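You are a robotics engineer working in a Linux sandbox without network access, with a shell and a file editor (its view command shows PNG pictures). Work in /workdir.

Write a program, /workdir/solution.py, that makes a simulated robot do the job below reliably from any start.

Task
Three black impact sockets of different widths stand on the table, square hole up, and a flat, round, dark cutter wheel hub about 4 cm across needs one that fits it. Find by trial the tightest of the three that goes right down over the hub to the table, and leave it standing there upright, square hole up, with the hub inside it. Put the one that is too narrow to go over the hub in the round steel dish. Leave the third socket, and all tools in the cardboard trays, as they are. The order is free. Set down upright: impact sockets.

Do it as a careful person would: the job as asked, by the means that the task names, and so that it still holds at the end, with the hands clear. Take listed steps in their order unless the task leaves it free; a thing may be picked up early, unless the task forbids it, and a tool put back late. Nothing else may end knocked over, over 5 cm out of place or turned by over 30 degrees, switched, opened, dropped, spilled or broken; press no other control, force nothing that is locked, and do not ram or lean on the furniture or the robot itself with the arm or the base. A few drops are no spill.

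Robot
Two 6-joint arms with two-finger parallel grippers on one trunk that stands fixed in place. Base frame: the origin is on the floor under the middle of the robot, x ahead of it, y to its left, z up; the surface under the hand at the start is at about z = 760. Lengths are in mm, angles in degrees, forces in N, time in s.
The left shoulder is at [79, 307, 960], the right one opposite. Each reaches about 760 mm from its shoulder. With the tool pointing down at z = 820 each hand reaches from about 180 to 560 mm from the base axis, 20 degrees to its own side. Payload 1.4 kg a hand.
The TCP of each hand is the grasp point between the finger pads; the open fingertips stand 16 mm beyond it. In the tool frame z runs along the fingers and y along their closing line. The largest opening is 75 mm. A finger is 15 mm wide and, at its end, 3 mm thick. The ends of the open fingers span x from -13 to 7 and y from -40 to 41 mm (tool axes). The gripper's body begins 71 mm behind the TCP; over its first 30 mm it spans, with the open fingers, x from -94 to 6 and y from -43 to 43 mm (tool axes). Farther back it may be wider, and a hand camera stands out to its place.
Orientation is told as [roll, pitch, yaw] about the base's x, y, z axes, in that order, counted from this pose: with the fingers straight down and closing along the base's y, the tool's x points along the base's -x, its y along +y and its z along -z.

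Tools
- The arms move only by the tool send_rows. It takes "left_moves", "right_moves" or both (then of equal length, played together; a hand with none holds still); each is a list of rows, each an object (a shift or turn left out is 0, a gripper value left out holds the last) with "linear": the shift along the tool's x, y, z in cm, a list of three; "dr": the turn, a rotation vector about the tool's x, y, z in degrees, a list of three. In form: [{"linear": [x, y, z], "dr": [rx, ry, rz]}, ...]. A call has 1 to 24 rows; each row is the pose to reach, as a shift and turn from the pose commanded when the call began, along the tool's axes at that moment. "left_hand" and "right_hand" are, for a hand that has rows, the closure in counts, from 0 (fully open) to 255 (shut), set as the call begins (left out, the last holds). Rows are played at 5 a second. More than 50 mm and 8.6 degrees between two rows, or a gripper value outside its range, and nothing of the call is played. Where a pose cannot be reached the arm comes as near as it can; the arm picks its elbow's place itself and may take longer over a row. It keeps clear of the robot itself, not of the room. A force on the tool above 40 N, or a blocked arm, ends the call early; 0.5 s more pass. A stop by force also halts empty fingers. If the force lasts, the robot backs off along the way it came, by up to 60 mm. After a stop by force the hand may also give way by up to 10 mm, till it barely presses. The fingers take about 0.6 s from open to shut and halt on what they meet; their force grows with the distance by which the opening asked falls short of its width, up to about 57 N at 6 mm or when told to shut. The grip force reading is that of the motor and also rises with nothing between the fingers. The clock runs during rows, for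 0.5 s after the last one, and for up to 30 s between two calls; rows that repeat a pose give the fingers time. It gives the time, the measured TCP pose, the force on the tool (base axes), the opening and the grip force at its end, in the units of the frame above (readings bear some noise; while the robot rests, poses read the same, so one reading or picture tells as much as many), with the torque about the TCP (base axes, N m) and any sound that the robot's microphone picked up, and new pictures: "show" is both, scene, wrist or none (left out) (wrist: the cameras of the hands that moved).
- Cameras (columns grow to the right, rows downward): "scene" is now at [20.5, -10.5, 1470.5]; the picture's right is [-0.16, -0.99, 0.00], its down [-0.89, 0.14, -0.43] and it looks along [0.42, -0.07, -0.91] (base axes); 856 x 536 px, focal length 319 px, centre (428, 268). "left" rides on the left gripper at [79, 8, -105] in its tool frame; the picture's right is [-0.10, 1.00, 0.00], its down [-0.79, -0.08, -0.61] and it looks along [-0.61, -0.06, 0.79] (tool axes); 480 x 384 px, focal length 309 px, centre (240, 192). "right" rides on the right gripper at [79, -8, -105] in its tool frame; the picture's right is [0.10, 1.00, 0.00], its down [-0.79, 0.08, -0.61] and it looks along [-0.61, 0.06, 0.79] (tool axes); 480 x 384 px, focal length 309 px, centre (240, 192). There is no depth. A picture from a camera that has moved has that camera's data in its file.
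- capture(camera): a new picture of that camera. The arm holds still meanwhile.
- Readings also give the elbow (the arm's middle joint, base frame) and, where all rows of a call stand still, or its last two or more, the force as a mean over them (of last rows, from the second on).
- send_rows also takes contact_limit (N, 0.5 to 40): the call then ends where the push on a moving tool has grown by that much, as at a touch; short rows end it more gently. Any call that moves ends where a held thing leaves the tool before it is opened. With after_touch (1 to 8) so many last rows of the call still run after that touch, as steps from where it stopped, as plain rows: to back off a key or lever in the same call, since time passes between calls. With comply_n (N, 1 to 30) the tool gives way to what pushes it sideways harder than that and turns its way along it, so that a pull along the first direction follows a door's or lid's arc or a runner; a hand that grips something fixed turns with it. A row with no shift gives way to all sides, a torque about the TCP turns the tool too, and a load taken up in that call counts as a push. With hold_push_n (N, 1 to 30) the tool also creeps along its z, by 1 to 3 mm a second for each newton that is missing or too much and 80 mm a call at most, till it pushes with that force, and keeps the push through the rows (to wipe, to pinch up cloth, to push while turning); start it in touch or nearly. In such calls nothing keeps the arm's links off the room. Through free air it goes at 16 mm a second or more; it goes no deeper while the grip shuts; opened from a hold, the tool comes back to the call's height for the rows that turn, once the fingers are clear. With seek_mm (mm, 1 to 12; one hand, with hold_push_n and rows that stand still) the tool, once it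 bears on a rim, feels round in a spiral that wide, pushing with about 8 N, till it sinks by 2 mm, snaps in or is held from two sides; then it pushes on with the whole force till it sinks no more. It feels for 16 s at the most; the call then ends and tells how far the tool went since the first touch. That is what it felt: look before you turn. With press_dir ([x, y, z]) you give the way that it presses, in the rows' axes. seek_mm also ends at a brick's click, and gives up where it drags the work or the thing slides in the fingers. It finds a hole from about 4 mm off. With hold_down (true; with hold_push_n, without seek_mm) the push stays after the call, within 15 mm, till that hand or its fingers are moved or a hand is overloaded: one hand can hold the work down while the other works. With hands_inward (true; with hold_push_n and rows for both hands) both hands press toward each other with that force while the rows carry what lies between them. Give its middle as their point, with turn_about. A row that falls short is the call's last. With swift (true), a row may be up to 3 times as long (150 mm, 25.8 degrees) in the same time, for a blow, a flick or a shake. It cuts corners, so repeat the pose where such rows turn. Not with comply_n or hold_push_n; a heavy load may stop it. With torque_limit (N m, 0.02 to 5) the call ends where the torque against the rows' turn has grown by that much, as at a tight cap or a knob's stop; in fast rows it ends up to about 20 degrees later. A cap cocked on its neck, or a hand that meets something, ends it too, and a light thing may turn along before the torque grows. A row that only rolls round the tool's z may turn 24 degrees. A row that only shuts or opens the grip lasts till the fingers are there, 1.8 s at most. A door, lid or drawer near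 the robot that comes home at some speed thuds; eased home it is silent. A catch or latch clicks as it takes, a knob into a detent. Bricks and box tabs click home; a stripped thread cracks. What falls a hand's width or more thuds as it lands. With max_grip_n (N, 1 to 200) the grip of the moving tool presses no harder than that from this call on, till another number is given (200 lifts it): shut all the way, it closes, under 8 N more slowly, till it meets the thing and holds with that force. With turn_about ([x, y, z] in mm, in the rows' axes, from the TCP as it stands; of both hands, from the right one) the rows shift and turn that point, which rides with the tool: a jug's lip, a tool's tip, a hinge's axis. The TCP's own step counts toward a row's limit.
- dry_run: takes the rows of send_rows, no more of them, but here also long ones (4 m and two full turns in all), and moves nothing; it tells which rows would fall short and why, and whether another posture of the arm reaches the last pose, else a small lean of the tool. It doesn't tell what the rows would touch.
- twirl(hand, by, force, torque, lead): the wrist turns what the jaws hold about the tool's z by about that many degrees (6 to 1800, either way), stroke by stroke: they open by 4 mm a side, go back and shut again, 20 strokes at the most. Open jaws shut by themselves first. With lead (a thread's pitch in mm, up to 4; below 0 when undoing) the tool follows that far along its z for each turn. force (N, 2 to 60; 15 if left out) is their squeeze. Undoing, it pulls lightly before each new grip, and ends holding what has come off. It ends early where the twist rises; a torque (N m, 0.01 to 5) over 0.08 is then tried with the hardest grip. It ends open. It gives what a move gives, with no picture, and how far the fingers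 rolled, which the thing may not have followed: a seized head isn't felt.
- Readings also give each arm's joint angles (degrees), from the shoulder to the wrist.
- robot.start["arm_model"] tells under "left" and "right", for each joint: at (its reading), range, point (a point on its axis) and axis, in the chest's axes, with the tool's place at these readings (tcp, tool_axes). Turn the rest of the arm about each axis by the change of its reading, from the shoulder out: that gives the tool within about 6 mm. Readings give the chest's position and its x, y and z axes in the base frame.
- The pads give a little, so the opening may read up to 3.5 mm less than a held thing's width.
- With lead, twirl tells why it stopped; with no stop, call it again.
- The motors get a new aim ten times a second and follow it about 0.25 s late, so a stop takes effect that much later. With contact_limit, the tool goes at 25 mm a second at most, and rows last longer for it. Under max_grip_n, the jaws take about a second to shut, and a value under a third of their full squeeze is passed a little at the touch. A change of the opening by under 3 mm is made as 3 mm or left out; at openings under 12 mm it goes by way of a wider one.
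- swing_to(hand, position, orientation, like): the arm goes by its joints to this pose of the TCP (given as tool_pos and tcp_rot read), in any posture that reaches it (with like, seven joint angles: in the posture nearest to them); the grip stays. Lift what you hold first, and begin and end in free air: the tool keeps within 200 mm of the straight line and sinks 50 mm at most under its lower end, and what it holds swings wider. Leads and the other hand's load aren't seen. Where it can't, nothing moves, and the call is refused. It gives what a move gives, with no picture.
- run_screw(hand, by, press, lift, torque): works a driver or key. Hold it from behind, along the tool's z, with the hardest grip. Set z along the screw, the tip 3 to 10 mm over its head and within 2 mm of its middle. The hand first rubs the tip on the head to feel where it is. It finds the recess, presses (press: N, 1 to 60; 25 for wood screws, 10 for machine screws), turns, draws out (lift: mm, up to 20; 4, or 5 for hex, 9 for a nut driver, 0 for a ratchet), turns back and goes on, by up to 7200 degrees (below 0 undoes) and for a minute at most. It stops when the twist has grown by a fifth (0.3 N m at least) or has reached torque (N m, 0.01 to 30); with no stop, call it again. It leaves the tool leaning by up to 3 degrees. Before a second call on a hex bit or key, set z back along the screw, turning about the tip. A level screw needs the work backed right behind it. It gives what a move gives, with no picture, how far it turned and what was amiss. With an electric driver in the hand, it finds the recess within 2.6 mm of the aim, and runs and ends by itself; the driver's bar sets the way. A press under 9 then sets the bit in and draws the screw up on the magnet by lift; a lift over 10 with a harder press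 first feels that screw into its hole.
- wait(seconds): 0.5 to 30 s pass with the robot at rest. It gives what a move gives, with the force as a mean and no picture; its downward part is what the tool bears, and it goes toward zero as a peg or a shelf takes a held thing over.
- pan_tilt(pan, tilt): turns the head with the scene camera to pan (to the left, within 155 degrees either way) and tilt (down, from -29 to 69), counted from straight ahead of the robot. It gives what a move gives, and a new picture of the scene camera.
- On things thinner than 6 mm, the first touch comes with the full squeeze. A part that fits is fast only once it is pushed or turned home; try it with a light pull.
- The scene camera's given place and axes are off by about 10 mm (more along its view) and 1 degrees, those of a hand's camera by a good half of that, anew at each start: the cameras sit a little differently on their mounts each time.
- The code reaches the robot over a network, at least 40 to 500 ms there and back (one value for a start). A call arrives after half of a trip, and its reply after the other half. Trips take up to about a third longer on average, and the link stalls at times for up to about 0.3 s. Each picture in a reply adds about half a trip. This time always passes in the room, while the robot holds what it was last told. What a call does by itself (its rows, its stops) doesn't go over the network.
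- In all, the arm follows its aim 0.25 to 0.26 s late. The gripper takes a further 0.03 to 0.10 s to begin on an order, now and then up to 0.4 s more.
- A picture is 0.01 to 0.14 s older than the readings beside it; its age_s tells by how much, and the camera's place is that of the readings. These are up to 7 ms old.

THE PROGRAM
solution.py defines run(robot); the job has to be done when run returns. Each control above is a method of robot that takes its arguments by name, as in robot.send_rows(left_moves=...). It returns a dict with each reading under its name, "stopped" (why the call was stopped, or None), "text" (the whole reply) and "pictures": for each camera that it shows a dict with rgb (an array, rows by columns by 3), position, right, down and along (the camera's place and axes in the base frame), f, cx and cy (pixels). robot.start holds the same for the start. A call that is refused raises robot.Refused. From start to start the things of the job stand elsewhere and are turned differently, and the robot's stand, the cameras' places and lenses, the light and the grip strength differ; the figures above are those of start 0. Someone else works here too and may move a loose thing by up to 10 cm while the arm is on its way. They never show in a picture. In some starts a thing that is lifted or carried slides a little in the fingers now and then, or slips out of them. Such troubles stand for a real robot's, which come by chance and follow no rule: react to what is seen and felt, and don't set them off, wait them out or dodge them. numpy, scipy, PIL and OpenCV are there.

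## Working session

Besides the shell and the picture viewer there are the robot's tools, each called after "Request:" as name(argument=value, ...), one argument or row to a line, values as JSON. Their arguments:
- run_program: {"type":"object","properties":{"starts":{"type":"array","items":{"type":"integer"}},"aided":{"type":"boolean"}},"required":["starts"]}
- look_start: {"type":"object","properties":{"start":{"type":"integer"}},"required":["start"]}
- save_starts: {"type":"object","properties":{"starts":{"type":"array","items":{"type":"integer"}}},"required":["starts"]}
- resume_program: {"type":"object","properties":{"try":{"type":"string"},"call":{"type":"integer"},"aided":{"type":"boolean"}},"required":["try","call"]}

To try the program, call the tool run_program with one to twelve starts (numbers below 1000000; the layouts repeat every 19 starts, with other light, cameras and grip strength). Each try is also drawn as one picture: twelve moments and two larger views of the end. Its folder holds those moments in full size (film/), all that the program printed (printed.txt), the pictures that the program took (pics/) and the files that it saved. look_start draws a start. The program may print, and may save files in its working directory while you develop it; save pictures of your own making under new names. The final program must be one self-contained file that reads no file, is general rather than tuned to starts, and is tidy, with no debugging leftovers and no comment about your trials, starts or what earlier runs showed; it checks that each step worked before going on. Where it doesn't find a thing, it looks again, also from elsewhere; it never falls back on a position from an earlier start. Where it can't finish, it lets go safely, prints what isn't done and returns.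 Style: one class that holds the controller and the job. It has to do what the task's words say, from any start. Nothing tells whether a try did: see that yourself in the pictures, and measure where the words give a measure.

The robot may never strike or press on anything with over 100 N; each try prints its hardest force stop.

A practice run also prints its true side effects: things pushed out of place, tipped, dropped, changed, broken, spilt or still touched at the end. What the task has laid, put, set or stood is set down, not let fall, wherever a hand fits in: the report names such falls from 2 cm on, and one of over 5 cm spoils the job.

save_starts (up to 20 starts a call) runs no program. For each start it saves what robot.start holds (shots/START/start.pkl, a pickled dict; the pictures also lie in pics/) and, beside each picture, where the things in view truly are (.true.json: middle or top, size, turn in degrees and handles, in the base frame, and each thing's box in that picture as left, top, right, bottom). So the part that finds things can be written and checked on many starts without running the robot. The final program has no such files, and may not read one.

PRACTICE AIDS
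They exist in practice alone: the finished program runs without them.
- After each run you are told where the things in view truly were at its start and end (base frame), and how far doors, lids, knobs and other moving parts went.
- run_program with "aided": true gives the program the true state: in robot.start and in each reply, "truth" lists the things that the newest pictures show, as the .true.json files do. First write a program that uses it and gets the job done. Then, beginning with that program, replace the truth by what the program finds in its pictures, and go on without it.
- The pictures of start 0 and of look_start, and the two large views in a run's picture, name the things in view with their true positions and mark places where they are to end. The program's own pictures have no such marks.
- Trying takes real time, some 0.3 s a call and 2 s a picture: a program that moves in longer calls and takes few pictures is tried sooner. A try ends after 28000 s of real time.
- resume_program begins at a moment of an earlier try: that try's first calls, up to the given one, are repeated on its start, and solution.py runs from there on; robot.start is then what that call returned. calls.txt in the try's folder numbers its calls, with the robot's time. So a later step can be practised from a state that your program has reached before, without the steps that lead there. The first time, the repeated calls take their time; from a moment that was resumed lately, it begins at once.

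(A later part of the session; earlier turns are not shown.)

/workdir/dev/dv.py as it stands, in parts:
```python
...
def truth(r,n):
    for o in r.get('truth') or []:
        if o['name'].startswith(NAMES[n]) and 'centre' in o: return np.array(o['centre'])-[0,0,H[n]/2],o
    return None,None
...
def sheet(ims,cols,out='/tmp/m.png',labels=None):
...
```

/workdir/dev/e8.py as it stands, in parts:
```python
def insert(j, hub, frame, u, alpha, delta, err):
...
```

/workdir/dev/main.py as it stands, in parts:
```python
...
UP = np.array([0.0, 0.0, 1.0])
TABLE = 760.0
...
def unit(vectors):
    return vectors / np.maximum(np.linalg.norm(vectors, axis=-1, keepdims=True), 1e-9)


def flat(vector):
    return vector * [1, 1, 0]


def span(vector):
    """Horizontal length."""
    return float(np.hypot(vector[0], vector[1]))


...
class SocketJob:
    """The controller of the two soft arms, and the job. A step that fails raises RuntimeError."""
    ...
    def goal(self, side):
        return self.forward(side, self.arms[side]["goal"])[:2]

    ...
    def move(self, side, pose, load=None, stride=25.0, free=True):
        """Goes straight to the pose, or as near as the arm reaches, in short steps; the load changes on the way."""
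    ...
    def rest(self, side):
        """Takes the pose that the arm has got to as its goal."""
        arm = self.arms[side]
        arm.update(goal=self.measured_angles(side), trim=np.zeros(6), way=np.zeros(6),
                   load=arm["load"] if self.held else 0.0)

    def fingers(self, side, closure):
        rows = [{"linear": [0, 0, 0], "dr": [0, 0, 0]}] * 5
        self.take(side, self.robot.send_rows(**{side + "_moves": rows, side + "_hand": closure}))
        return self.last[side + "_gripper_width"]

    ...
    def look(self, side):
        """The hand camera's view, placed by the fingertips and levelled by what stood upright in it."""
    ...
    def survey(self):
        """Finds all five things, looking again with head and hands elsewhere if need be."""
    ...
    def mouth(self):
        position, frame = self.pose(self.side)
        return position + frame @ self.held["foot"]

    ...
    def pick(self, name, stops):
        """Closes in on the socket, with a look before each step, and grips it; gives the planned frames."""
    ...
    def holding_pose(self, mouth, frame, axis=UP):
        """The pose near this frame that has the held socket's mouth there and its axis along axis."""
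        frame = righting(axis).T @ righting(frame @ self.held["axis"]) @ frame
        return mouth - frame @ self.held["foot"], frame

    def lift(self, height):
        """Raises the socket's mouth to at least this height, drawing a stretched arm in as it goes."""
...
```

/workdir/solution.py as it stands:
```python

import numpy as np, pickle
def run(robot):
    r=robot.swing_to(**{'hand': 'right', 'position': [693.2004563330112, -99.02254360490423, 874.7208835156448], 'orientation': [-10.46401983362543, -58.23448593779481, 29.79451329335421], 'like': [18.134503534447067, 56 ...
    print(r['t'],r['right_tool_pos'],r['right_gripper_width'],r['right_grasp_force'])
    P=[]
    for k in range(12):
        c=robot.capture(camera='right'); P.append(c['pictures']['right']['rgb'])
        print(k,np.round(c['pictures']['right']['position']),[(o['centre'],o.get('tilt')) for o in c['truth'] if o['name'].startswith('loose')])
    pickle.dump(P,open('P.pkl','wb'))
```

Request:
resume_program(
  try="017_start46",
  call=44,
  aided=true,
)

```text
start 46: the program ran to its end; ended at 44 s after 13 calls; force stops 0; side effects: socket tipped; loose impact socket was let fall 3 cm into its place; picture: runs/018_start46/film.png
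truly, at the start (base frame, mm): large impact socket middle [690.0, 70.0, 788.0], turned -90.0 degrees; cutter wheel hub middle [650.0, -50.0, 767.0], turned -90.0 degrees; loose impact socket middle [710.0, -150.0, 788.0], turned -90.0 degrees; dish top [660.0, -300.0, 774.0], turned -90.0 degrees; giant impact socket middle [650.0, 220.0, 802.0], turned -90.0 degrees; steel parts dish middle [660.0, -300.0, 781.0], turned -90.0 degrees
truly, at the end (base frame, mm): large impact socket middle [690.0, 70.0, 788.0], turned -90.0 degrees; cutter wheel hub middle [650.0, -50.0, 767.0], turned -90.0 degrees; loose impact socket middle [554.0, -196.0, 788.0], turned -20.0 degrees; giant impact socket middle [650.0, 220.0, 802.0], turned -90.0 degrees; steel parts dish middle [660.0, -300.0, 781.0], turned -90.0 degrees; microfibre cloth middle [912.0, -82.0, 763.0], its own corners [[798.0, 36.0, 763.0], [793.0, -189.0, 763.0], [1019.0, -195.0, 763.0], [1024.0, 29.0, 764.0]], 100% lying open; lot ticket middle [830.0, -330.0, 760.0], turned -90.0 degrees; wire brush middle [900.0, 120.0, 780.0], turned 0.0 degrees; rubber stamp middle [1010.0, -280.0, 799.0], turned -90.0 degrees; steel bench block middle [820.0, 250.0, 771.0], turned -90.0 degrees; pliers handle middle [1079.0, 51.0, 764.0], turned to 1.2 degrees (shut 0.0, open 32.0); machinist riser block middle [930.0, 250.0, 771.0], turned -90.0 degrees
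truly, parts that move: pliers handle turns from 0 (shut) to 32 (open) degrees: 1.2 at the start, 1.2 to 1.2 on the way, 1.2 at the end
42.8 [672.3, -106.4, 821.4] 46.0 0.0
0 [ 558. -162.  831.] [([639.0, -126.0, 797.0], 44)]
1 [ 562. -160.  838.] [([612.0, -145.0, 790.0], 104)]
2 [ 565. -159.  842.] [([590.0, -161.0, 796.0], 151)]
3 [ 568. -158.  846.] [([570.0, -182.0, 793.0], 163)]
4 [ 570. -157.  848.] [([560.0, -194.0, 789.0], 176)]
5 [ 570. -157.  849.] [([554.0, -195.0, 789.0], 178)]
6 [ 571. -157.  850.] [([553.0, -197.0, 788.0], 179)]
7 [ 573. -157.  852.] [([554.0, -196.0, 788.0], 180)]
8 [ 573. -156.  854.] [([554.0, -196.0, 788.0], 180)]
9 [ 573. -156.  853.] [([554.0, -196.0, 788.0], 180)]
10 [ 573. -156.  853.] [([554.0, -196.0, 788.0], 180)]
11 [ 573. -156.  853.] [([554.0, -196.0, 788.0], 180)]
```

```bash
cd /workdir; cat > dev/mk.py <<'E'
import pickle,sys
run,call,force,n=sys.argv[1],int(sys.argv[2]),float(sys.argv[3]),int(sys.argv[4])
L=pickle.load(open('runs/%s/log.pkl'%run,'rb'))
kws=[L[i][1]['kw'] for i in range(call+1,call+1+n) if L[i][1]['call']=='swing_to']; side=kws[0]['hand']
open('solution.py','w').write('''
import numpy as np
S=%r
def tr(robot):
    c=robot.capture(camera=S); return [(o['centre'],o.get('tilt')) for o in c['truth'] if o['name'].startswith('loose')]
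def run(robot):
    r=robot.send_rows(**{S+'_moves':[{'linear':[0,0,0]}]*2,S+'_hand':255,'max_grip_n':%r})
    print(r['t'],r[S+'_gripper_width'],r[S+'_grasp_force'],tr(robot))
    K=%r
    for kw in K+K[::-1]+K:
        r=robot.swing_to(**kw)
        print(r['t'],r[S+'_gripper_width'],r[S+'_grasp_force'],tr(robot))
        if r[S+'_grasp_force']<3 or r[S+'_gripper_width']<30: break
    robot.wait(seconds=1); print(tr(robot))
'''%(side,force,kws))
E
python dev/mk.py 017_start46 41 20 4
```

```text
(no output)
```

Request:
resume_program(
  try="017_start46",
  call=41,
  aided=true,
)

```text
start 46: the program ran to its end; ended at 46 s after 12 calls; force stops 0; side effects: socket tipped; socket on the floor; picture: runs/019_start46/film.png
truly, at the start (base frame, mm): large impact socket middle [690.0, 70.0, 788.0], turned -90.0 degrees; cutter wheel hub middle [650.0, -50.0, 767.0], turned -90.0 degrees; loose impact socket middle [710.0, -150.0, 788.0], turned -90.0 degrees; dish top [660.0, -300.0, 774.0], turned -90.0 degrees; giant impact socket middle [650.0, 220.0, 802.0], turned -90.0 degrees; steel parts dish middle [660.0, -300.0, 781.0], turned -90.0 degrees
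truly, at the end (base frame, mm): large impact socket middle [690.0, 70.0, 788.0], turned -90.0 degrees; cutter wheel hub middle [650.0, -50.0, 767.0], turned -90.0 degrees; loose impact socket middle [936.0, 57.0, 68.0], turned -6.0 degrees; giant impact socket middle [650.0, 220.0, 802.0], turned -90.0 degrees; steel parts dish middle [660.0, -300.0, 781.0], turned -90.0 degrees; microfibre cloth middle [912.0, -82.0, 763.0], its own corners [[798.0, 36.0, 763.0], [793.0, -189.0, 763.0], [1019.0, -195.0, 763.0], [1024.0, 29.0, 764.0]], 100% lying open; lot ticket middle [830.0, -330.0, 760.0], turned -90.0 degrees; wire brush middle [900.0, 120.0, 780.0], turned 0.0 degrees; rubber stamp middle [1010.0, -280.0, 799.0], turned -90.0 degrees; steel bench block middle [820.0, 250.0, 771.0], turned -90.0 degrees; pliers handle middle [1079.0, 51.0, 764.0], turned to 1.2 degrees (shut 0.0, open 32.0); machinist riser block middle [930.0, 250.0, 771.0], turned -90.0 degrees
truly, parts that move: pliers handle turns from 0 (shut) to 32 (open) degrees: 1.2 at the start, 1.2 to 1.2 on the way, 1.2 at the end; cash box key turns from 0 (shut) to 90 (open) degrees: 0 at the start, 0 to 0 on the way, 0 at the end
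40.4 46.0 21.0 [([701.0, -154.0, 817.0], 2)]
41.3 44.9 15.4 [([689.0, -146.0, 807.0], 4)]
42.2 44.9 20.7 [([688.0, -139.0, 811.0], 4)]
43.2 44.9 20.7 [([671.0, -123.0, 810.0], 4)]
44.1 45.2 0.0 [([636.0, -105.0, 799.0], 36)]
[([900.0, 48.0, 79.0], 14)]
```

```bash
cd /workdir; ls runs/018_start46/pics | head -5; ls runs/018_start46/film; python - <<'E'
import sys; sys.path.insert(0,'/workdir/dev')
from dv import *
P=pickle.load(open('runs/018_start46/P.pkl','rb'))
L=pickle.load(open('runs/017_start46/log.pkl','rb'))
ims=[np.array(L[41][1]['pictures']['right']['rgb'])]+[np.array(p) for p in P[:3]]
sheet([cv2.resize((255*(a/255.)**.55).astype('uint8')[::-1,::-1],None,fx=.75,fy=.75) for a in ims],4)
E
```

```text
054_right.json
054_right.png
055_right.json
055_right.png
056_right.json
00_0s.png
01_6s.png
02_6s.png
03_12s.png
04_17s.png
05_23s.png
06_23s.png
07_30s.png
08_35s.png
09_40s.png
10_40s.png
11_44s.png
```

View /tmp/m.png

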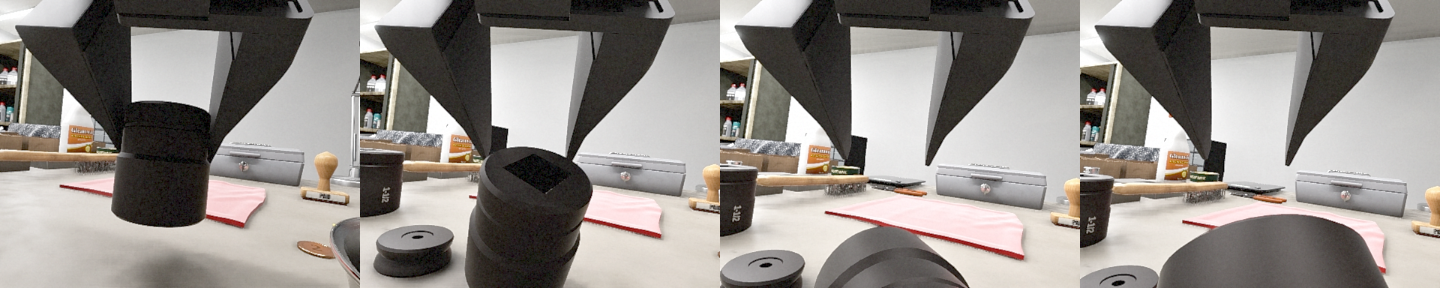

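```bash
cd /workdir; python - <<'E'
import pickle
L=pickle.load(open('runs/017_start46/log.pkl','rb'))
kw=L[43][1]['kw']
open('solution.py','w').write('''
import numpy as np
S='right'
def tr(robot,cam='scene'):
    c=robot.capture(camera=cam); return [(o['centre'],o.get('tilt')) for o in c['truth'] if o['name'].startswith('loose')]
def run(robot):
    kw=%r
    p=np.array(kw['position'])
    for k in range(1,22):
        q=p+[-min(k,4)*6,0,min(k,8)*14]+[0,max(k-8,0)*8,0]
        r=robot.swing_to(**dict(kw,position=q.tolist()))
        print(r['t'],r[S+'_tool_pos'],r[S+'_gripper_width'],r[S+'_grasp_force'],tr(robot,S))
        if r[S+'_grasp_force']<3 or r[S+'_gripper_width']<30: break
    for k in range(6): print(tr(robot))
'''%kw)
E
```

```text
(no output)
```

Request:
resume_program(
  try="017_start46",
  call=41,
  aided=true,
)

```text
start 46: the program ran to its end; ended at 43 s after 12 calls; force stops 0; side effects: socket tipped; loose impact socket was let fall 3 cm into its place; picture: runs/020_start46/film.png
truly, at the start (base frame, mm): large impact socket middle [690.0, 70.0, 788.0], turned -90.0 degrees; cutter wheel hub middle [650.0, -50.0, 767.0], turned -90.0 degrees; loose impact socket middle [710.0, -150.0, 788.0], turned -90.0 degrees; dish top [660.0, -300.0, 774.0], turned -90.0 degrees; giant impact socket middle [650.0, 220.0, 802.0], turned -90.0 degrees; steel parts dish middle [660.0, -300.0, 781.0], turned -90.0 degrees
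truly, at the end (base frame, mm): large impact socket middle [690.0, 70.0, 788.0], turned -90.0 degrees; cutter wheel hub middle [650.0, -50.0, 767.0], turned -90.0 degrees; loose impact socket middle [750.0, -15.0, 791.0], turned 45.0 degrees; dish top [660.0, -300.0, 774.0], turned -90.0 degrees; giant impact socket middle [650.0, 220.0, 802.0], turned -90.0 degrees; steel parts dish middle [660.0, -300.0, 781.0], turned -90.0 degrees; microfibre cloth middle [912.0, -82.0, 763.0], its own corners [[798.0, 36.0, 763.0], [793.0, -189.0, 763.0], [1019.0, -195.0, 763.0], [1024.0, 29.0, 764.0]], 100% lying open; wire brush middle [900.0, 120.0, 780.0], turned 0.0 degrees; rubber stamp middle [1010.0, -280.0, 799.0], turned -90.0 degrees; steel bench block middle [820.0, 250.0, 771.0], turned -90.0 degrees; ink pad middle [1020.0, -410.0, 768.0], turned -90.0 degrees
truly, parts that move: pliers handle turns from 0 (shut) to 32 (open) degrees: 1.2 at the start, 1.2 to 1.2 on the way, 1.2 at the end; cash box key turns from 0 (shut) to 90 (open) degrees: 0 at the start, 0 to 0 on the way, 0 at the end
40.4 [700.1, -133.0, 840.5] 45.6 49.7 [([671.0, -140.0, 815.0], 4)]
41.2 [684.6, -136.0, 829.8] 45.6 49.8 [([672.0, -140.0, 829.0], 3)]
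42.1 [694.9, -132.4, 878.9] 36.7 0.0 [([701.0, -92.0, 792.0], 86)]
[([706.0, -83.0, 798.0], 56)]
[([714.0, -67.0, 786.0], 90)]
[([724.0, -50.0, 795.0], 125)]
[([728.0, -41.0, 796.0], 139)]
[([731.0, -35.0, 796.0], 150)]
[([740.0, -21.0, 788.0], 179)]
```

```bash
cd /workdir; cat > dev/e10.py <<'E'

def _run(self):
    for h, lean in ((28, 0), (28, 4), (45, 4), (45, -4), (60, 2), (60, 7)):
        self.survey()
        try:
            frames = self.pick("narrow", [])
        except RuntimeError as e:
            print(e); continue
        side = self.side; z = TABLE + self.arms[side]['bias'][2] + h
        self.lift(z)
        F = self.goal(side)[1]; way = unit(flat(F[:, 2])); a = np.radians(lean)
        for _ in range(2): self.move(side, self.holding_pose(flat(self.mouth()) + z * UP, F, np.cos(a) * UP - np.sin(a) * way))
        self.look(side); before = self.robot.truth['narrow']
        self.held = None; self.fingers(side, 0); self.rest(side); self.robot.capture(camera='scene'); self.look(side)
        print(h, lean, before, self.robot.truth['narrow'])
        if self.robot.truth['narrow'][1] > 10: break
SocketJob.run = _run
E
cat dev/main.py dev/wrap.py dev/e10.py > solution.py
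```

```text
(no output)
```

Request:
run_program(
  starts=[10],
  aided=true,
)

```text
start 10: the program ran to its end; ended at 48 s after 47 calls; force stops 0; side effects: socket tipped; picture: runs/021_start10/film.png
truly, at the start (base frame, mm): large impact socket middle [540.0, 70.0, 788.0], turned -90.0 degrees; cutter wheel hub middle [500.0, -50.0, 767.0], turned -90.0 degrees; loose impact socket middle [560.0, -150.0, 788.0], turned -90.0 degrees; dish top [510.0, -300.0, 774.0], turned -90.0 degrees; giant impact socket middle [500.0, 220.0, 802.0], turned -90.0 degrees; steel parts dish middle [510.0, -300.0, 781.0], turned -90.0 degrees; coin middle [630.0, -240.0, 761.0], turned -90.0 degrees; lot ticket middle [680.0, -330.0, 760.0], turned -90.0 degrees
truly, at the end (base frame, mm): large impact socket middle [540.0, 70.0, 788.0], turned -90.0 degrees; cutter wheel hub middle [500.0, -50.0, 767.0], turned -90.0 degrees; loose impact socket middle [527.0, -194.0, 785.0], turned -10.0 degrees; dish top [509.0, -306.0, 774.0], turned -92.0 degrees; giant impact socket middle [500.0, 220.0, 802.0], turned -90.0 degrees; coin middle [630.0, -240.0, 761.0], turned -90.0 degrees; steel parts dish middle [509.0, -306.0, 781.0], turned -92.0 degrees; microfibre cloth middle [762.0, -82.0, 763.0], its own corners [[648.0, 36.0, 763.0], [643.0, -189.0, 763.0], [869.0, -195.0, 763.0], [874.0, 29.0, 764.0]], 100% lying open; lot ticket middle [680.0, -330.0, 760.0], turned -90.0 degrees; rubber stamp middle [860.0, -280.0, 799.0], turned -90.0 degrees; wire brush middle [750.0, 120.0, 780.0], turned 0.0 degrees; ink pad middle [870.0, -410.0, 768.0], turned -90.0 degrees; pliers handle middle [929.0, 51.0, 764.0], turned to 1.2 degrees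 (shut 0.0, open 32.0); steel bench block middle [670.0, 250.0, 771.0], turned -90.0 degrees; small snap ring pliers middle [946.0, 61.0, 764.0], turned -90.0 degrees; machinist riser block middle [780.0, 250.0, 771.0], turned -90.0 degrees
truly, parts that move: vice jaw slides from 0 (shut) to 80 (open) mm: 0 at the start, 0 to 0 on the way, 0 at the end; vice screw bar turns from 0 (shut) to 200 (open) degrees: 0 at the start, 0 to 0 on the way, 0 at the end; pliers handle turns from 0 (shut) to 32 (open) degrees: 1.2 at the start, 1.2 to 1.2 on the way, 1.2 at the end; cash box key turns from 0 (shut) to 90 (open) degrees: 0 at the start, 0 to 0 on the way, 0 at the end
28 0 (array([ 563.0, -150.0,  790.0]), 0) (array([ 527.0, -194.0,  757.0]), 94)
```

```bash
cd /workdir; cat > dev/e10.py <<'E'

def _run(self):
    name = 'narrow' if self.robot.start['left_tool_pos'][0] * 10 % 2 < 1 else 'middle'
    out = []
    self.survey()
    name = 'narrow' if self.places['hub'][1] < -10 else 'middle'
    for h, lean in ((8, 0), (12, 3), (12, 0), (16, 0), (16, 3), (20, 0), (20, 3), (24, 0), (24, 3), (28, 0), (34, 0)):
        try:
            frames = self.pick(name, [])
            side = self.side; bias = self.arms[side]['bias']; z = TABLE + bias[2] + h
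            F = self.goal(side)[1]; way = unit(flat(F[:, 2])); a = np.radians(lean); at = flat(self.mouth())
            for _ in range(4): self.move(side, self.holding_pose(at + z * UP, F, np.cos(a) * UP - np.sin(a) * way))
            self.look(side); before = self.robot.truth[name]
        except RuntimeError as e:
            out.append(str(e)[:22]); self.survey(); continue
        self.held = None; self.fingers(side, 0); self.rest(side); self.survey(); after = self.robot.truth[name]
        out.append('h%d t%d -> d%d t%d' % (before[0][2] - 760, before[1], span(after[0] - before[0]), after[1]))
        if after[1] > 10: break
    print(name, '; '.join(out))
SocketJob.run = _run
E
cat dev/main.py dev/wrap.py dev/e10.py > solution.py
```

```text
(no output)
```

Request:
run_program(
  starts=[10,7,11,3,16],
  aided=true,
)

```text
start 10: the program ran to its end; ended at 403 s after 376 calls; force stops 0; side effects: socket tipped; picture: runs/022_start10/film.png
truly, at the start (base frame, mm): large impact socket middle [540.0, 70.0, 788.0], turned -90.0 degrees; cutter wheel hub middle [500.0, -50.0, 767.0], turned -90.0 degrees; loose impact socket middle [560.0, -150.0, 788.0], turned -90.0 degrees; dish top [510.0, -300.0, 774.0], turned -90.0 degrees; giant impact socket middle [500.0, 220.0, 802.0], turned -90.0 degrees; steel parts dish middle [510.0, -300.0, 781.0], turned -90.0 degrees; coin middle [630.0, -240.0, 761.0], turned -90.0 degrees; lot ticket middle [680.0, -330.0, 760.0], turned -90.0 degrees
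truly, at the end (base frame, mm): large impact socket middle [540.0, 70.0, 788.0], turned -90.0 degrees; cutter wheel hub middle [500.0, -50.0, 767.0], turned -90.0 degrees; loose impact socket middle [655.0, -168.0, 785.0], turned -86.0 degrees; dish top [510.0, -300.0, 774.0], turned -90.0 degrees; giant impact socket middle [500.0, 220.0, 802.0], turned -90.0 degrees; steel flat bar middle [450.0, -620.0, 764.0], turned -90.0 degrees; vice jaw middle [375.0, -810.0, 830.0], slid to 0.0 (shut 0.0, open 80.0); vice screw bar middle [301.0, -810.0, 806.0], turned to 0.0 degrees (shut 0.0, open 200.0); steel parts dish middle [510.0, -300.0, 781.0], turned -90.0 degrees; oil sprayer trigger middle [623.0, -830.0, 985.0], turned to -0.0 degrees (shut 0.0, open 20.0); oily rag middle [669.0, -583.0, 761.0], its own corners [[551.0, -463.0, 761.0], [550.0, -701.0, 761.0], [783.0, -706.0, 761.0], [790.0, -466.0, 761.0]], 100% lying open
truly, parts that move: vice jaw slides from 0 (shut) to 80 (open) mm: 0 at the start, 0 to 0 on the way, 0 at the end; vice screw bar turns from 0 (shut) to 200 (open) degrees: 0 at the start, 0 to 0 on the way, 0 at the end; pliers handle turns from 0 (shut) to 32 (open) degrees: 1.2 at the start, 1.2 to 1.2 on the way, 1.2 at the end; cash box key turns from 0 (shut) to 90 (open) degrees: 0 at the start, 0 to 0 on the way, 0 at the end; oil sprayer trigger turns from 0 (shut) to 20 (open) degrees: -0 at the start, -0 to -0 on the way, -0 at the end
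Traceback (most recent call last):
  File "solution.py", line 902, in _run
    self.held = None; self.fingers(side, 0); self.rest(side); self.survey(); after = self.robot.truth[name]
                                                              ~~~~~~~~~~~^^
  File "solution.py", line 840, in g
    r = f(self, *a, **kw)
  File "solution.py", line 506, in survey
    raise RuntimeError("not found: " + ", ".join(sorted(missing)))
RuntimeError: not found: narrow

start 7: the program ran to its end; ended at 436 s after 413 calls; force stops 0; side effects: socket tipped; picture: runs/022_start7/film.png
truly, at the start (base frame, mm): large impact socket middle [540.0, 70.0, 788.0], turned -90.0 degrees; cutter wheel hub middle [500.0, -50.0, 767.0], turned -90.0 degrees; loose impact socket middle [560.0, -150.0, 788.0], turned -90.0 degrees; dish top [510.0, -300.0, 774.0], turned -90.0 degrees; giant impact socket middle [500.0, 220.0, 802.0], turned -90.0 degrees; steel parts dish middle [510.0, -300.0, 781.0], turned -90.0 degrees; coin middle [630.0, -240.0, 761.0], turned -90.0 degrees; lot ticket middle [680.0, -330.0, 760.0], turned -90.0 degrees; steel flat bar middle [450.0, -620.0, 764.0], turned -90.0 degrees
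truly, at the end (base frame, mm): large impact socket middle [540.0, 70.0, 788.0], turned -90.0 degrees; cutter wheel hub middle [500.0, -50.0, 767.0], turned -90.0 degrees; loose impact socket middle [583.0, 39.0, 784.0], turned 153.0 degrees; dish top [510.0, -300.0, 774.0], turned -90.0 degrees; giant impact socket middle [500.0, 220.0, 802.0], turned -90.0 degrees; steel flat bar middle [450.0, -620.0, 764.0], turned -90.0 degrees; vice jaw middle [375.0, -810.0, 830.0], slid to 0.0 (shut 0.0, open 80.0); vice screw bar middle [301.0, -810.0, 806.0], turned to 0.0 degrees (shut 0.0, open 200.0); steel parts dish middle [510.0, -300.0, 781.0], turned -90.0 degrees; oil sprayer trigger middle [623.0, -830.0, 985.0], turned to -0.0 degrees (shut 0.0, open 20.0); oily rag middle [669.0, -583.0, 761.0], its own corners [[551.0, -463.0, 761.0], [550.0, -701.0, 761.0], [783.0, -706.0, 761.0], [790.0, -466.0, 761.0]], 100% lying open
truly, parts that move: vice jaw slides from 0 (shut) to 80 (open) mm: 0 at the start, 0 to 0 on the way, 0 at the end; vice screw bar turns from 0 (shut) to 200 (open) degrees: 0 at the start, 0 to 0 on the way, 0 at the end; pliers handle turns from 0 (shut) to 32 (open) degrees: 1.2 at the start, 1.2 to 1.2 on the way, 1.2 at the end; cash box key turns from 0 (shut) to 90 (open) degrees: 0 at the start, 0 to 0 on the way, 0 at the end; oil sprayer trigger turns from 0 (shut) to 20 (open) degrees: -0 at the start, -0 to -0 on the way, -0 at the end
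Traceback (most recent call last):
  File "solution.py", line 902, in _run
    self.held = None; self.fingers(side, 0); self.rest(side); self.survey(); after = self.robot.truth[name]
                                                              ~~~~~~~~~~~^^
  File "solution.py", line 840, in g
    r = f(self, *a, **kw)
  File "solution.py", line 506, in survey
    raise RuntimeError("not found: " + ", ".join(sorted(missing)))
RuntimeError: not found: narrow

start 11: the program ran to its end; ended at 352 s after 282 calls; force stops 0; side effects: none; picture: runs/022_start11/film.png
truly, at the start (base frame, mm): large impact socket middle [540.0, 70.0, 788.0], turned -90.0 degrees; cutter wheel hub middle [500.0, -50.0, 767.0], turned -90.0 degrees; loose impact socket middle [560.0, -150.0, 788.0], turned -90.0 degrees; dish top [510.0, -300.0, 774.0], turned -90.0 degrees; giant impact socket middle [500.0, 220.0, 802.0], turned -90.0 degrees; steel parts dish middle [510.0, -300.0, 781.0], turned -90.0 degrees; coin middle [630.0, -240.0, 761.0], turned -90.0 degrees; lot ticket middle [680.0, -330.0, 760.0], turned -90.0 degrees
truly, at the end (base frame, mm): large impact socket middle [540.0, 70.0, 788.0], turned -90.0 degrees; cutter wheel hub middle [500.0, -50.0, 767.0], turned -90.0 degrees; loose impact socket middle [504.0, -197.0, 788.0], turned -93.0 degrees; dish top [510.0, -300.0, 774.0], turned -90.0 degrees; giant impact socket middle [500.0, 220.0, 802.0], turned -90.0 degrees; steel flat bar middle [450.0, -620.0, 764.0], turned -90.0 degrees; steel parts dish middle [510.0, -300.0, 781.0], turned -90.0 degrees; vice jaw middle [375.0, -810.0, 830.0], slid to 0.0 (shut 0.0, open 80.0); vice screw bar middle [301.0, -810.0, 806.0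], turned to 0.0 degrees (shut 0.0, open 200.0)
truly, parts that move: vice jaw slides from 0 (shut) to 80 (open) mm: 0 at the start, 0 to 0 on the way, 0 at the end; vice screw bar turns from 0 (shut) to 200 (open) degrees: 0 at the start, 0 to 0 on the way, 0 at the end
narrow the narrow socket is n; h9 t2 -> d16 t0; the narrow socket is n; the narrow socket is n; the narrow socket is n; the narrow socket is n; the narrow socket is n; the narrow socket is n; the narrow socket is n; the narrow socket is n; the narrow socket is n

start 3: the program ran to its end; ended at 534 s after 422 calls; force stops 0; side effects: none; picture: runs/022_start3/film.png
truly, at the start (base frame, mm): large impact socket middle [540.0, 220.0, 788.0], turned -90.0 degrees; cutter wheel hub middle [500.0, 100.0, 767.0], turned -90.0 degrees; loose impact socket middle [560.0, 0.0, 788.0], turned -90.0 degrees; dish top [510.0, -150.0, 774.0], turned -90.0 degrees; giant impact socket middle [500.0, 370.0, 802.0], turned -90.0 degrees; steel parts dish middle [510.0, -150.0, 781.0], turned -90.0 degrees; coin middle [630.0, -90.0, 761.0], turned -90.0 degrees; lot ticket middle [680.0, -180.0, 760.0], turned -90.0 degrees; steel flat bar middle [450.0, -470.0, 764.0], turned -90.0 degrees
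truly, at the end (base frame, mm): large impact socket middle [585.0, 247.0, 788.0], turned -93.0 degrees; cutter wheel hub middle [500.0, 100.0, 767.0], turned -90.0 degrees; loose impact socket middle [560.0, 0.0, 788.0], turned -90.0 degrees; dish top [510.0, -150.0, 774.0], turned -90.0 degrees; giant impact socket middle [500.0, 370.0, 802.0], turned -90.0 degrees; steel flat bar middle [450.0, -470.0, 764.0], turned -90.0 degrees; vice jaw middle [376.0, -660.0, 830.0], slid to 0.0 (shut 0.0, open 80.0); vice screw bar middle [301.0, -660.0, 806.0], turned to 0.0 degrees (shut 0.0, open 200.0); oil sprayer trigger middle [623.0, -680.0, 985.0], turned to -0.0 degrees (shut 0.0, open 20.0); steel bench block middle [670.0, 400.0, 771.0], turned -90.0 degrees; oily rag middle [669.0, -433.0, 761.0], its own corners [[551.0, -313.0, 761.0], [550.0, -551.0, 761.0], [784.0, -556.0, 761.0], [790.0, -316.0, 761.0]], 100% lying open; steel parts dish middle [510.0, -150.0, 781.0], turned -90.0 degrees; oil sprayer middle [660.0, -680.0, 895.0], turned 0.0 degrees
truly, parts that move: vice jaw slides from 0 (shut) to 80 (open) mm: 0 at the start, 0 to 0 on the way, 0 at the end; vice screw bar turns from 0 (shut) to 200 (open) degrees: 0 at the start, 0 to 0 on the way, 0 at the end; oil sprayer trigger turns from 0 (shut) to 20 (open) degrees: -0 at the start, -0 to -0 on the way, -0 at the end; pliers handle turns from 0 (shut) to 32 (open) degrees: 1.2 at the start, 1.2 to 1.2 on the way, 1.2 at the end
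middle the middle socket is n; h8 t3 -> d10 t0; h8 t1 -> d0 t0; h16 t5 -> d25 t0; h13 t1 -> d0 t0; h20 t3 -> d36 t0; the middle socket is n; h20 t1 -> d2 t0; h22 t1 -> d22 t0; h25 t3 -> d24 t0; h26 t9 -> d25 t0

start 16: the program ran to its end; ended at 405 s after 445 calls; force stops 0; side effects: none; picture: runs/022_start16/film.png
truly, at the start (base frame, mm): large impact socket middle [540.0, 170.0, 788.0], turned -90.0 degrees; cutter wheel hub middle [500.0, 50.0, 767.0], turned -90.0 degrees; loose impact socket middle [560.0, -50.0, 788.0], turned -90.0 degrees; giant impact socket middle [500.0, 320.0, 802.0], turned -90.0 degrees; steel parts dish middle [510.0, -200.0, 781.0], turned -90.0 degrees; coin middle [630.0, -140.0, 761.0], turned -90.0 degrees; lot ticket middle [680.0, -230.0, 760.0], turned -90.0 degrees
truly, at the end (base frame, mm): large impact socket middle [499.0, 203.0, 788.0], turned -91.0 degrees; cutter wheel hub middle [500.0, 50.0, 767.0], turned -90.0 degrees; loose impact socket middle [560.0, -50.0, 788.0], turned -90.0 degrees; dish top [510.0, -200.0, 774.0], turned -90.0 degrees; giant impact socket middle [500.0, 320.0, 802.0], turned -90.0 degrees; steel flat bar middle [450.0, -520.0, 764.0], turned -90.0 degrees; vice jaw middle [375.0, -710.0, 830.0], slid to 0.0 (shut 0.0, open 80.0); vice screw bar middle [301.0, -710.0, 806.0], turned to 0.0 degrees (shut 0.0, open 200.0); steel parts dish middle [510.0, -200.0, 781.0], turned -90.0 degrees; oil sprayer trigger middle [623.0, -730.0, 985.0], turned to -0.0 degrees (shut 0.0, open 20.0); oily rag middle [669.0, -483.0, 761.0], its own corners [[551.0, -363.0, 761.0], [550.0, -601.0, 761.0], [783.0, -606.0, 761.0], [790.0, -366.0, 761.0]], 100%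 lying open; steel bench block middle [670.0, 350.0, 771.0], turned -90.0 degrees
truly, parts that move: vice jaw slides from 0 (shut) to 80 (open) mm: 0 at the start, 0 to 0 on the way, 0 at the end; vice screw bar turns from 0 (shut) to 200 (open) degrees: 0 at the start, 0 to 0 on the way, 0 at the end; oil sprayer trigger turns from 0 (shut) to 20 (open) degrees: -0 at the start, -0 to -0 on the way, -0 at the end; pliers handle turns from 0 (shut) to 32 (open) degrees: 1.2 at the start, 1.2 to 1.2 on the way, 1.2 at the end
middle h7 t1 -> d8 t0; h11 t2 -> d14 t0; h10 t4 -> d5 t0; h16 t1 -> d5 t0; h14 t2 -> d15 t0; h17 t4 -> d18 t0; h20 t1 -> d34 t0; h21 t1 -> d0 t0; h21 t2 -> d14 t0; h26 t1 -> d15 t0; the middle socket is n
```

```bash
cd /workdir; python - <<'E'
import sys; sys.path.insert(0,'/workdir/dev')
from dv import *
for s in (10,7):
    L=pickle.load(open('runs/022_start%d/log.pkl'%s,'rb')); out=[]; prev=None; wait=False
    for i,(t,r) in enumerate(L):
        p,o=truth(r,'narrow')
        if r.get('call')=='send_rows' and list(r['kw'].values())[1]==0: wait=True
        elif p is not None:
            if wait: out.append('h%d t%d->d%d t%d'%(prev[0][2]-760,prev[1],np.linalg.norm((p-prev[0])[:2]),o['tilt'])); wait=False
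            prev=(p,o['tilt'])
    print(out)
E
sed -E 's/ +/ /g' runs/022_start11/notes.txt | cut -c1-190 | sed -n '16,30p'; grep -B3 EXC runs/022_start16/notes.txt runs/022_start3/notes.txt | sed -E 's/ +/ /g' | cut -c18-170
```

```text
['h7 t0->d0 t0', 'h10 t3->d20 t0', 'h10 t1->d3 t0', 'h12 t1->d0 t0', 'h13 t2->d13 t0', 'h19 t0->d4 t0', 'h19 t2->d5 t0', 'h22 t0->d7 t0', 'h23 t3->d67 t89']
['h9 t3->d17 t0', 'h11 t2->d24 t0', 'h14 t0->d14 t0', 'h16 t3->d6 t0', 'h19 t0->d1 t0', 'h19 t3->d21 t0', 'h22 t0->d2 t0', 'h23 t2->d34 t0', 'h25 t7->d103 t91']
 75 93.5 survey {'dish': [-1.0, 13.0, 0.0], 'wide': [7.0, 9.0, 0.0], 'middle': [2.0, 8.0, 0.0], 'narrow': [1.0, 10.0, 0.0], 'hub': [1.0, 9.0, 0.0]}
 75 93.5 plan right pitch 32 [74]
 86 107.8 locate narrow none true [ 504.0 -197.0 760.0]
 86 107.8 EXC /pick RuntimeError('the narrow socket is not where it was')
 98 122.3 survey {'dish': [-2.0, 13.0, 0.0], 'wide': [7.0, 9.0, 0.0], 'middle': [2.0, 8.0, 0.0], 'narrow': [1.0, 10.0, 0.0], 'hub': [1.0, 9.0, 0.0]}
 98 122.3 plan right pitch 32 [74]
109 136.4 locate narrow none true [ 504.0 -197.0 760.0]
109 136.4 EXC /pick RuntimeError('the narrow socket is not where it was')
121 151.2 survey {'dish': [-1.0, 13.0, 0.0], 'wide': [7.0, 9.0, 0.0], 'middle': [2.0, 8.0, 0.0], 'narrow': [1.0, 10.0, 0.0], 'hub': [1.0, 9.0, 0.0]}
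121 151.2 plan right pitch 32 [74]
132 165.2 locate narrow none true [ 504.0 -197.0 760.0]
132 165.2 EXC /pick RuntimeError('the narrow socket is not where it was')
144 179.7 survey {'dish': [-1.0, 13.0, 0.0], 'wide': [7.0, 9.0, 0.0], 'middle': [2.0, 8.0, 0.0], 'narrow': [1.0, 10.0, 0.0], 'hub': [1.0, 9.0, 0.0]}
144 179.7 plan right pitch 32 [74]
155 193.8 locate narrow none true [ 504.0 -197.0 760.0]
notes.txt-434 395.3 locate middle d [-9.1 1.4 -7.6] ax [3.1 0.2] sup 0.82 n 98 true [499.0 203.0 760.0]
notes.txt-434 395.3 plan left pitch 44 [0]
notes.txt-437 397.6 locate middle none true [499.0 203.0 760.0]
notes.txt:437 397.6 EXC /pick RuntimeError('the middle socket is not where it was')

otes.txt- 9 11.2 plan left pitch 44 [-7]
otes.txt- 15 20.5 locate middle d [ 8.7 -25.4 10.0] ax [-2.1 0.9] sup 1.00 n 120 true [540.0 220.0 760.0]
otes.txt- 19 25.1 locate middle none true [579.0 285.0 760.0]
otes.txt: 19 25.1 EXC /pick RuntimeError('the middle socket is not where it was')

otes.txt-244 309.7 locate middle d [-1.3 0.7 -0.1] ax [3.8 1.1] sup 0.72 n 86 true [541.0 262.0 760.0]
otes.txt-247 313.2 locate middle d [-0.0 0.9 -0.9] ax [-3.8 -1.2] sup 0.95 n 114 true [541.0 262.0 760.0]
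otes.txt-250 316.4 locate middle none true [541.0 262.0 760.0]
otes.txt:250 316.4 EXC /pick RuntimeError('the middle socket is not where it was')
```

```bash
cd /workdir; python - <<'E'
import sys; sys.path.insert(0,'/workdir/dev')
from dv import *
ims=[];lab=[]
for run,idx in(('022_start11',(86,)),('022_start16',(434,437)),('022_start3',(244,247,250))):
    L=pickle.load(open('runs/%s/log.pkl'%run,'rb'))
    for i in idx:
        a=np.array(list(L[i][1]['pictures'].values())[0]['rgb']); ims.append((255*(a/255.)**.6).astype('uint8')); lab.append(run[4:]+' %d'%i)
sheet(ims,3,labels=lab)
E
```

```text
(no output)
```

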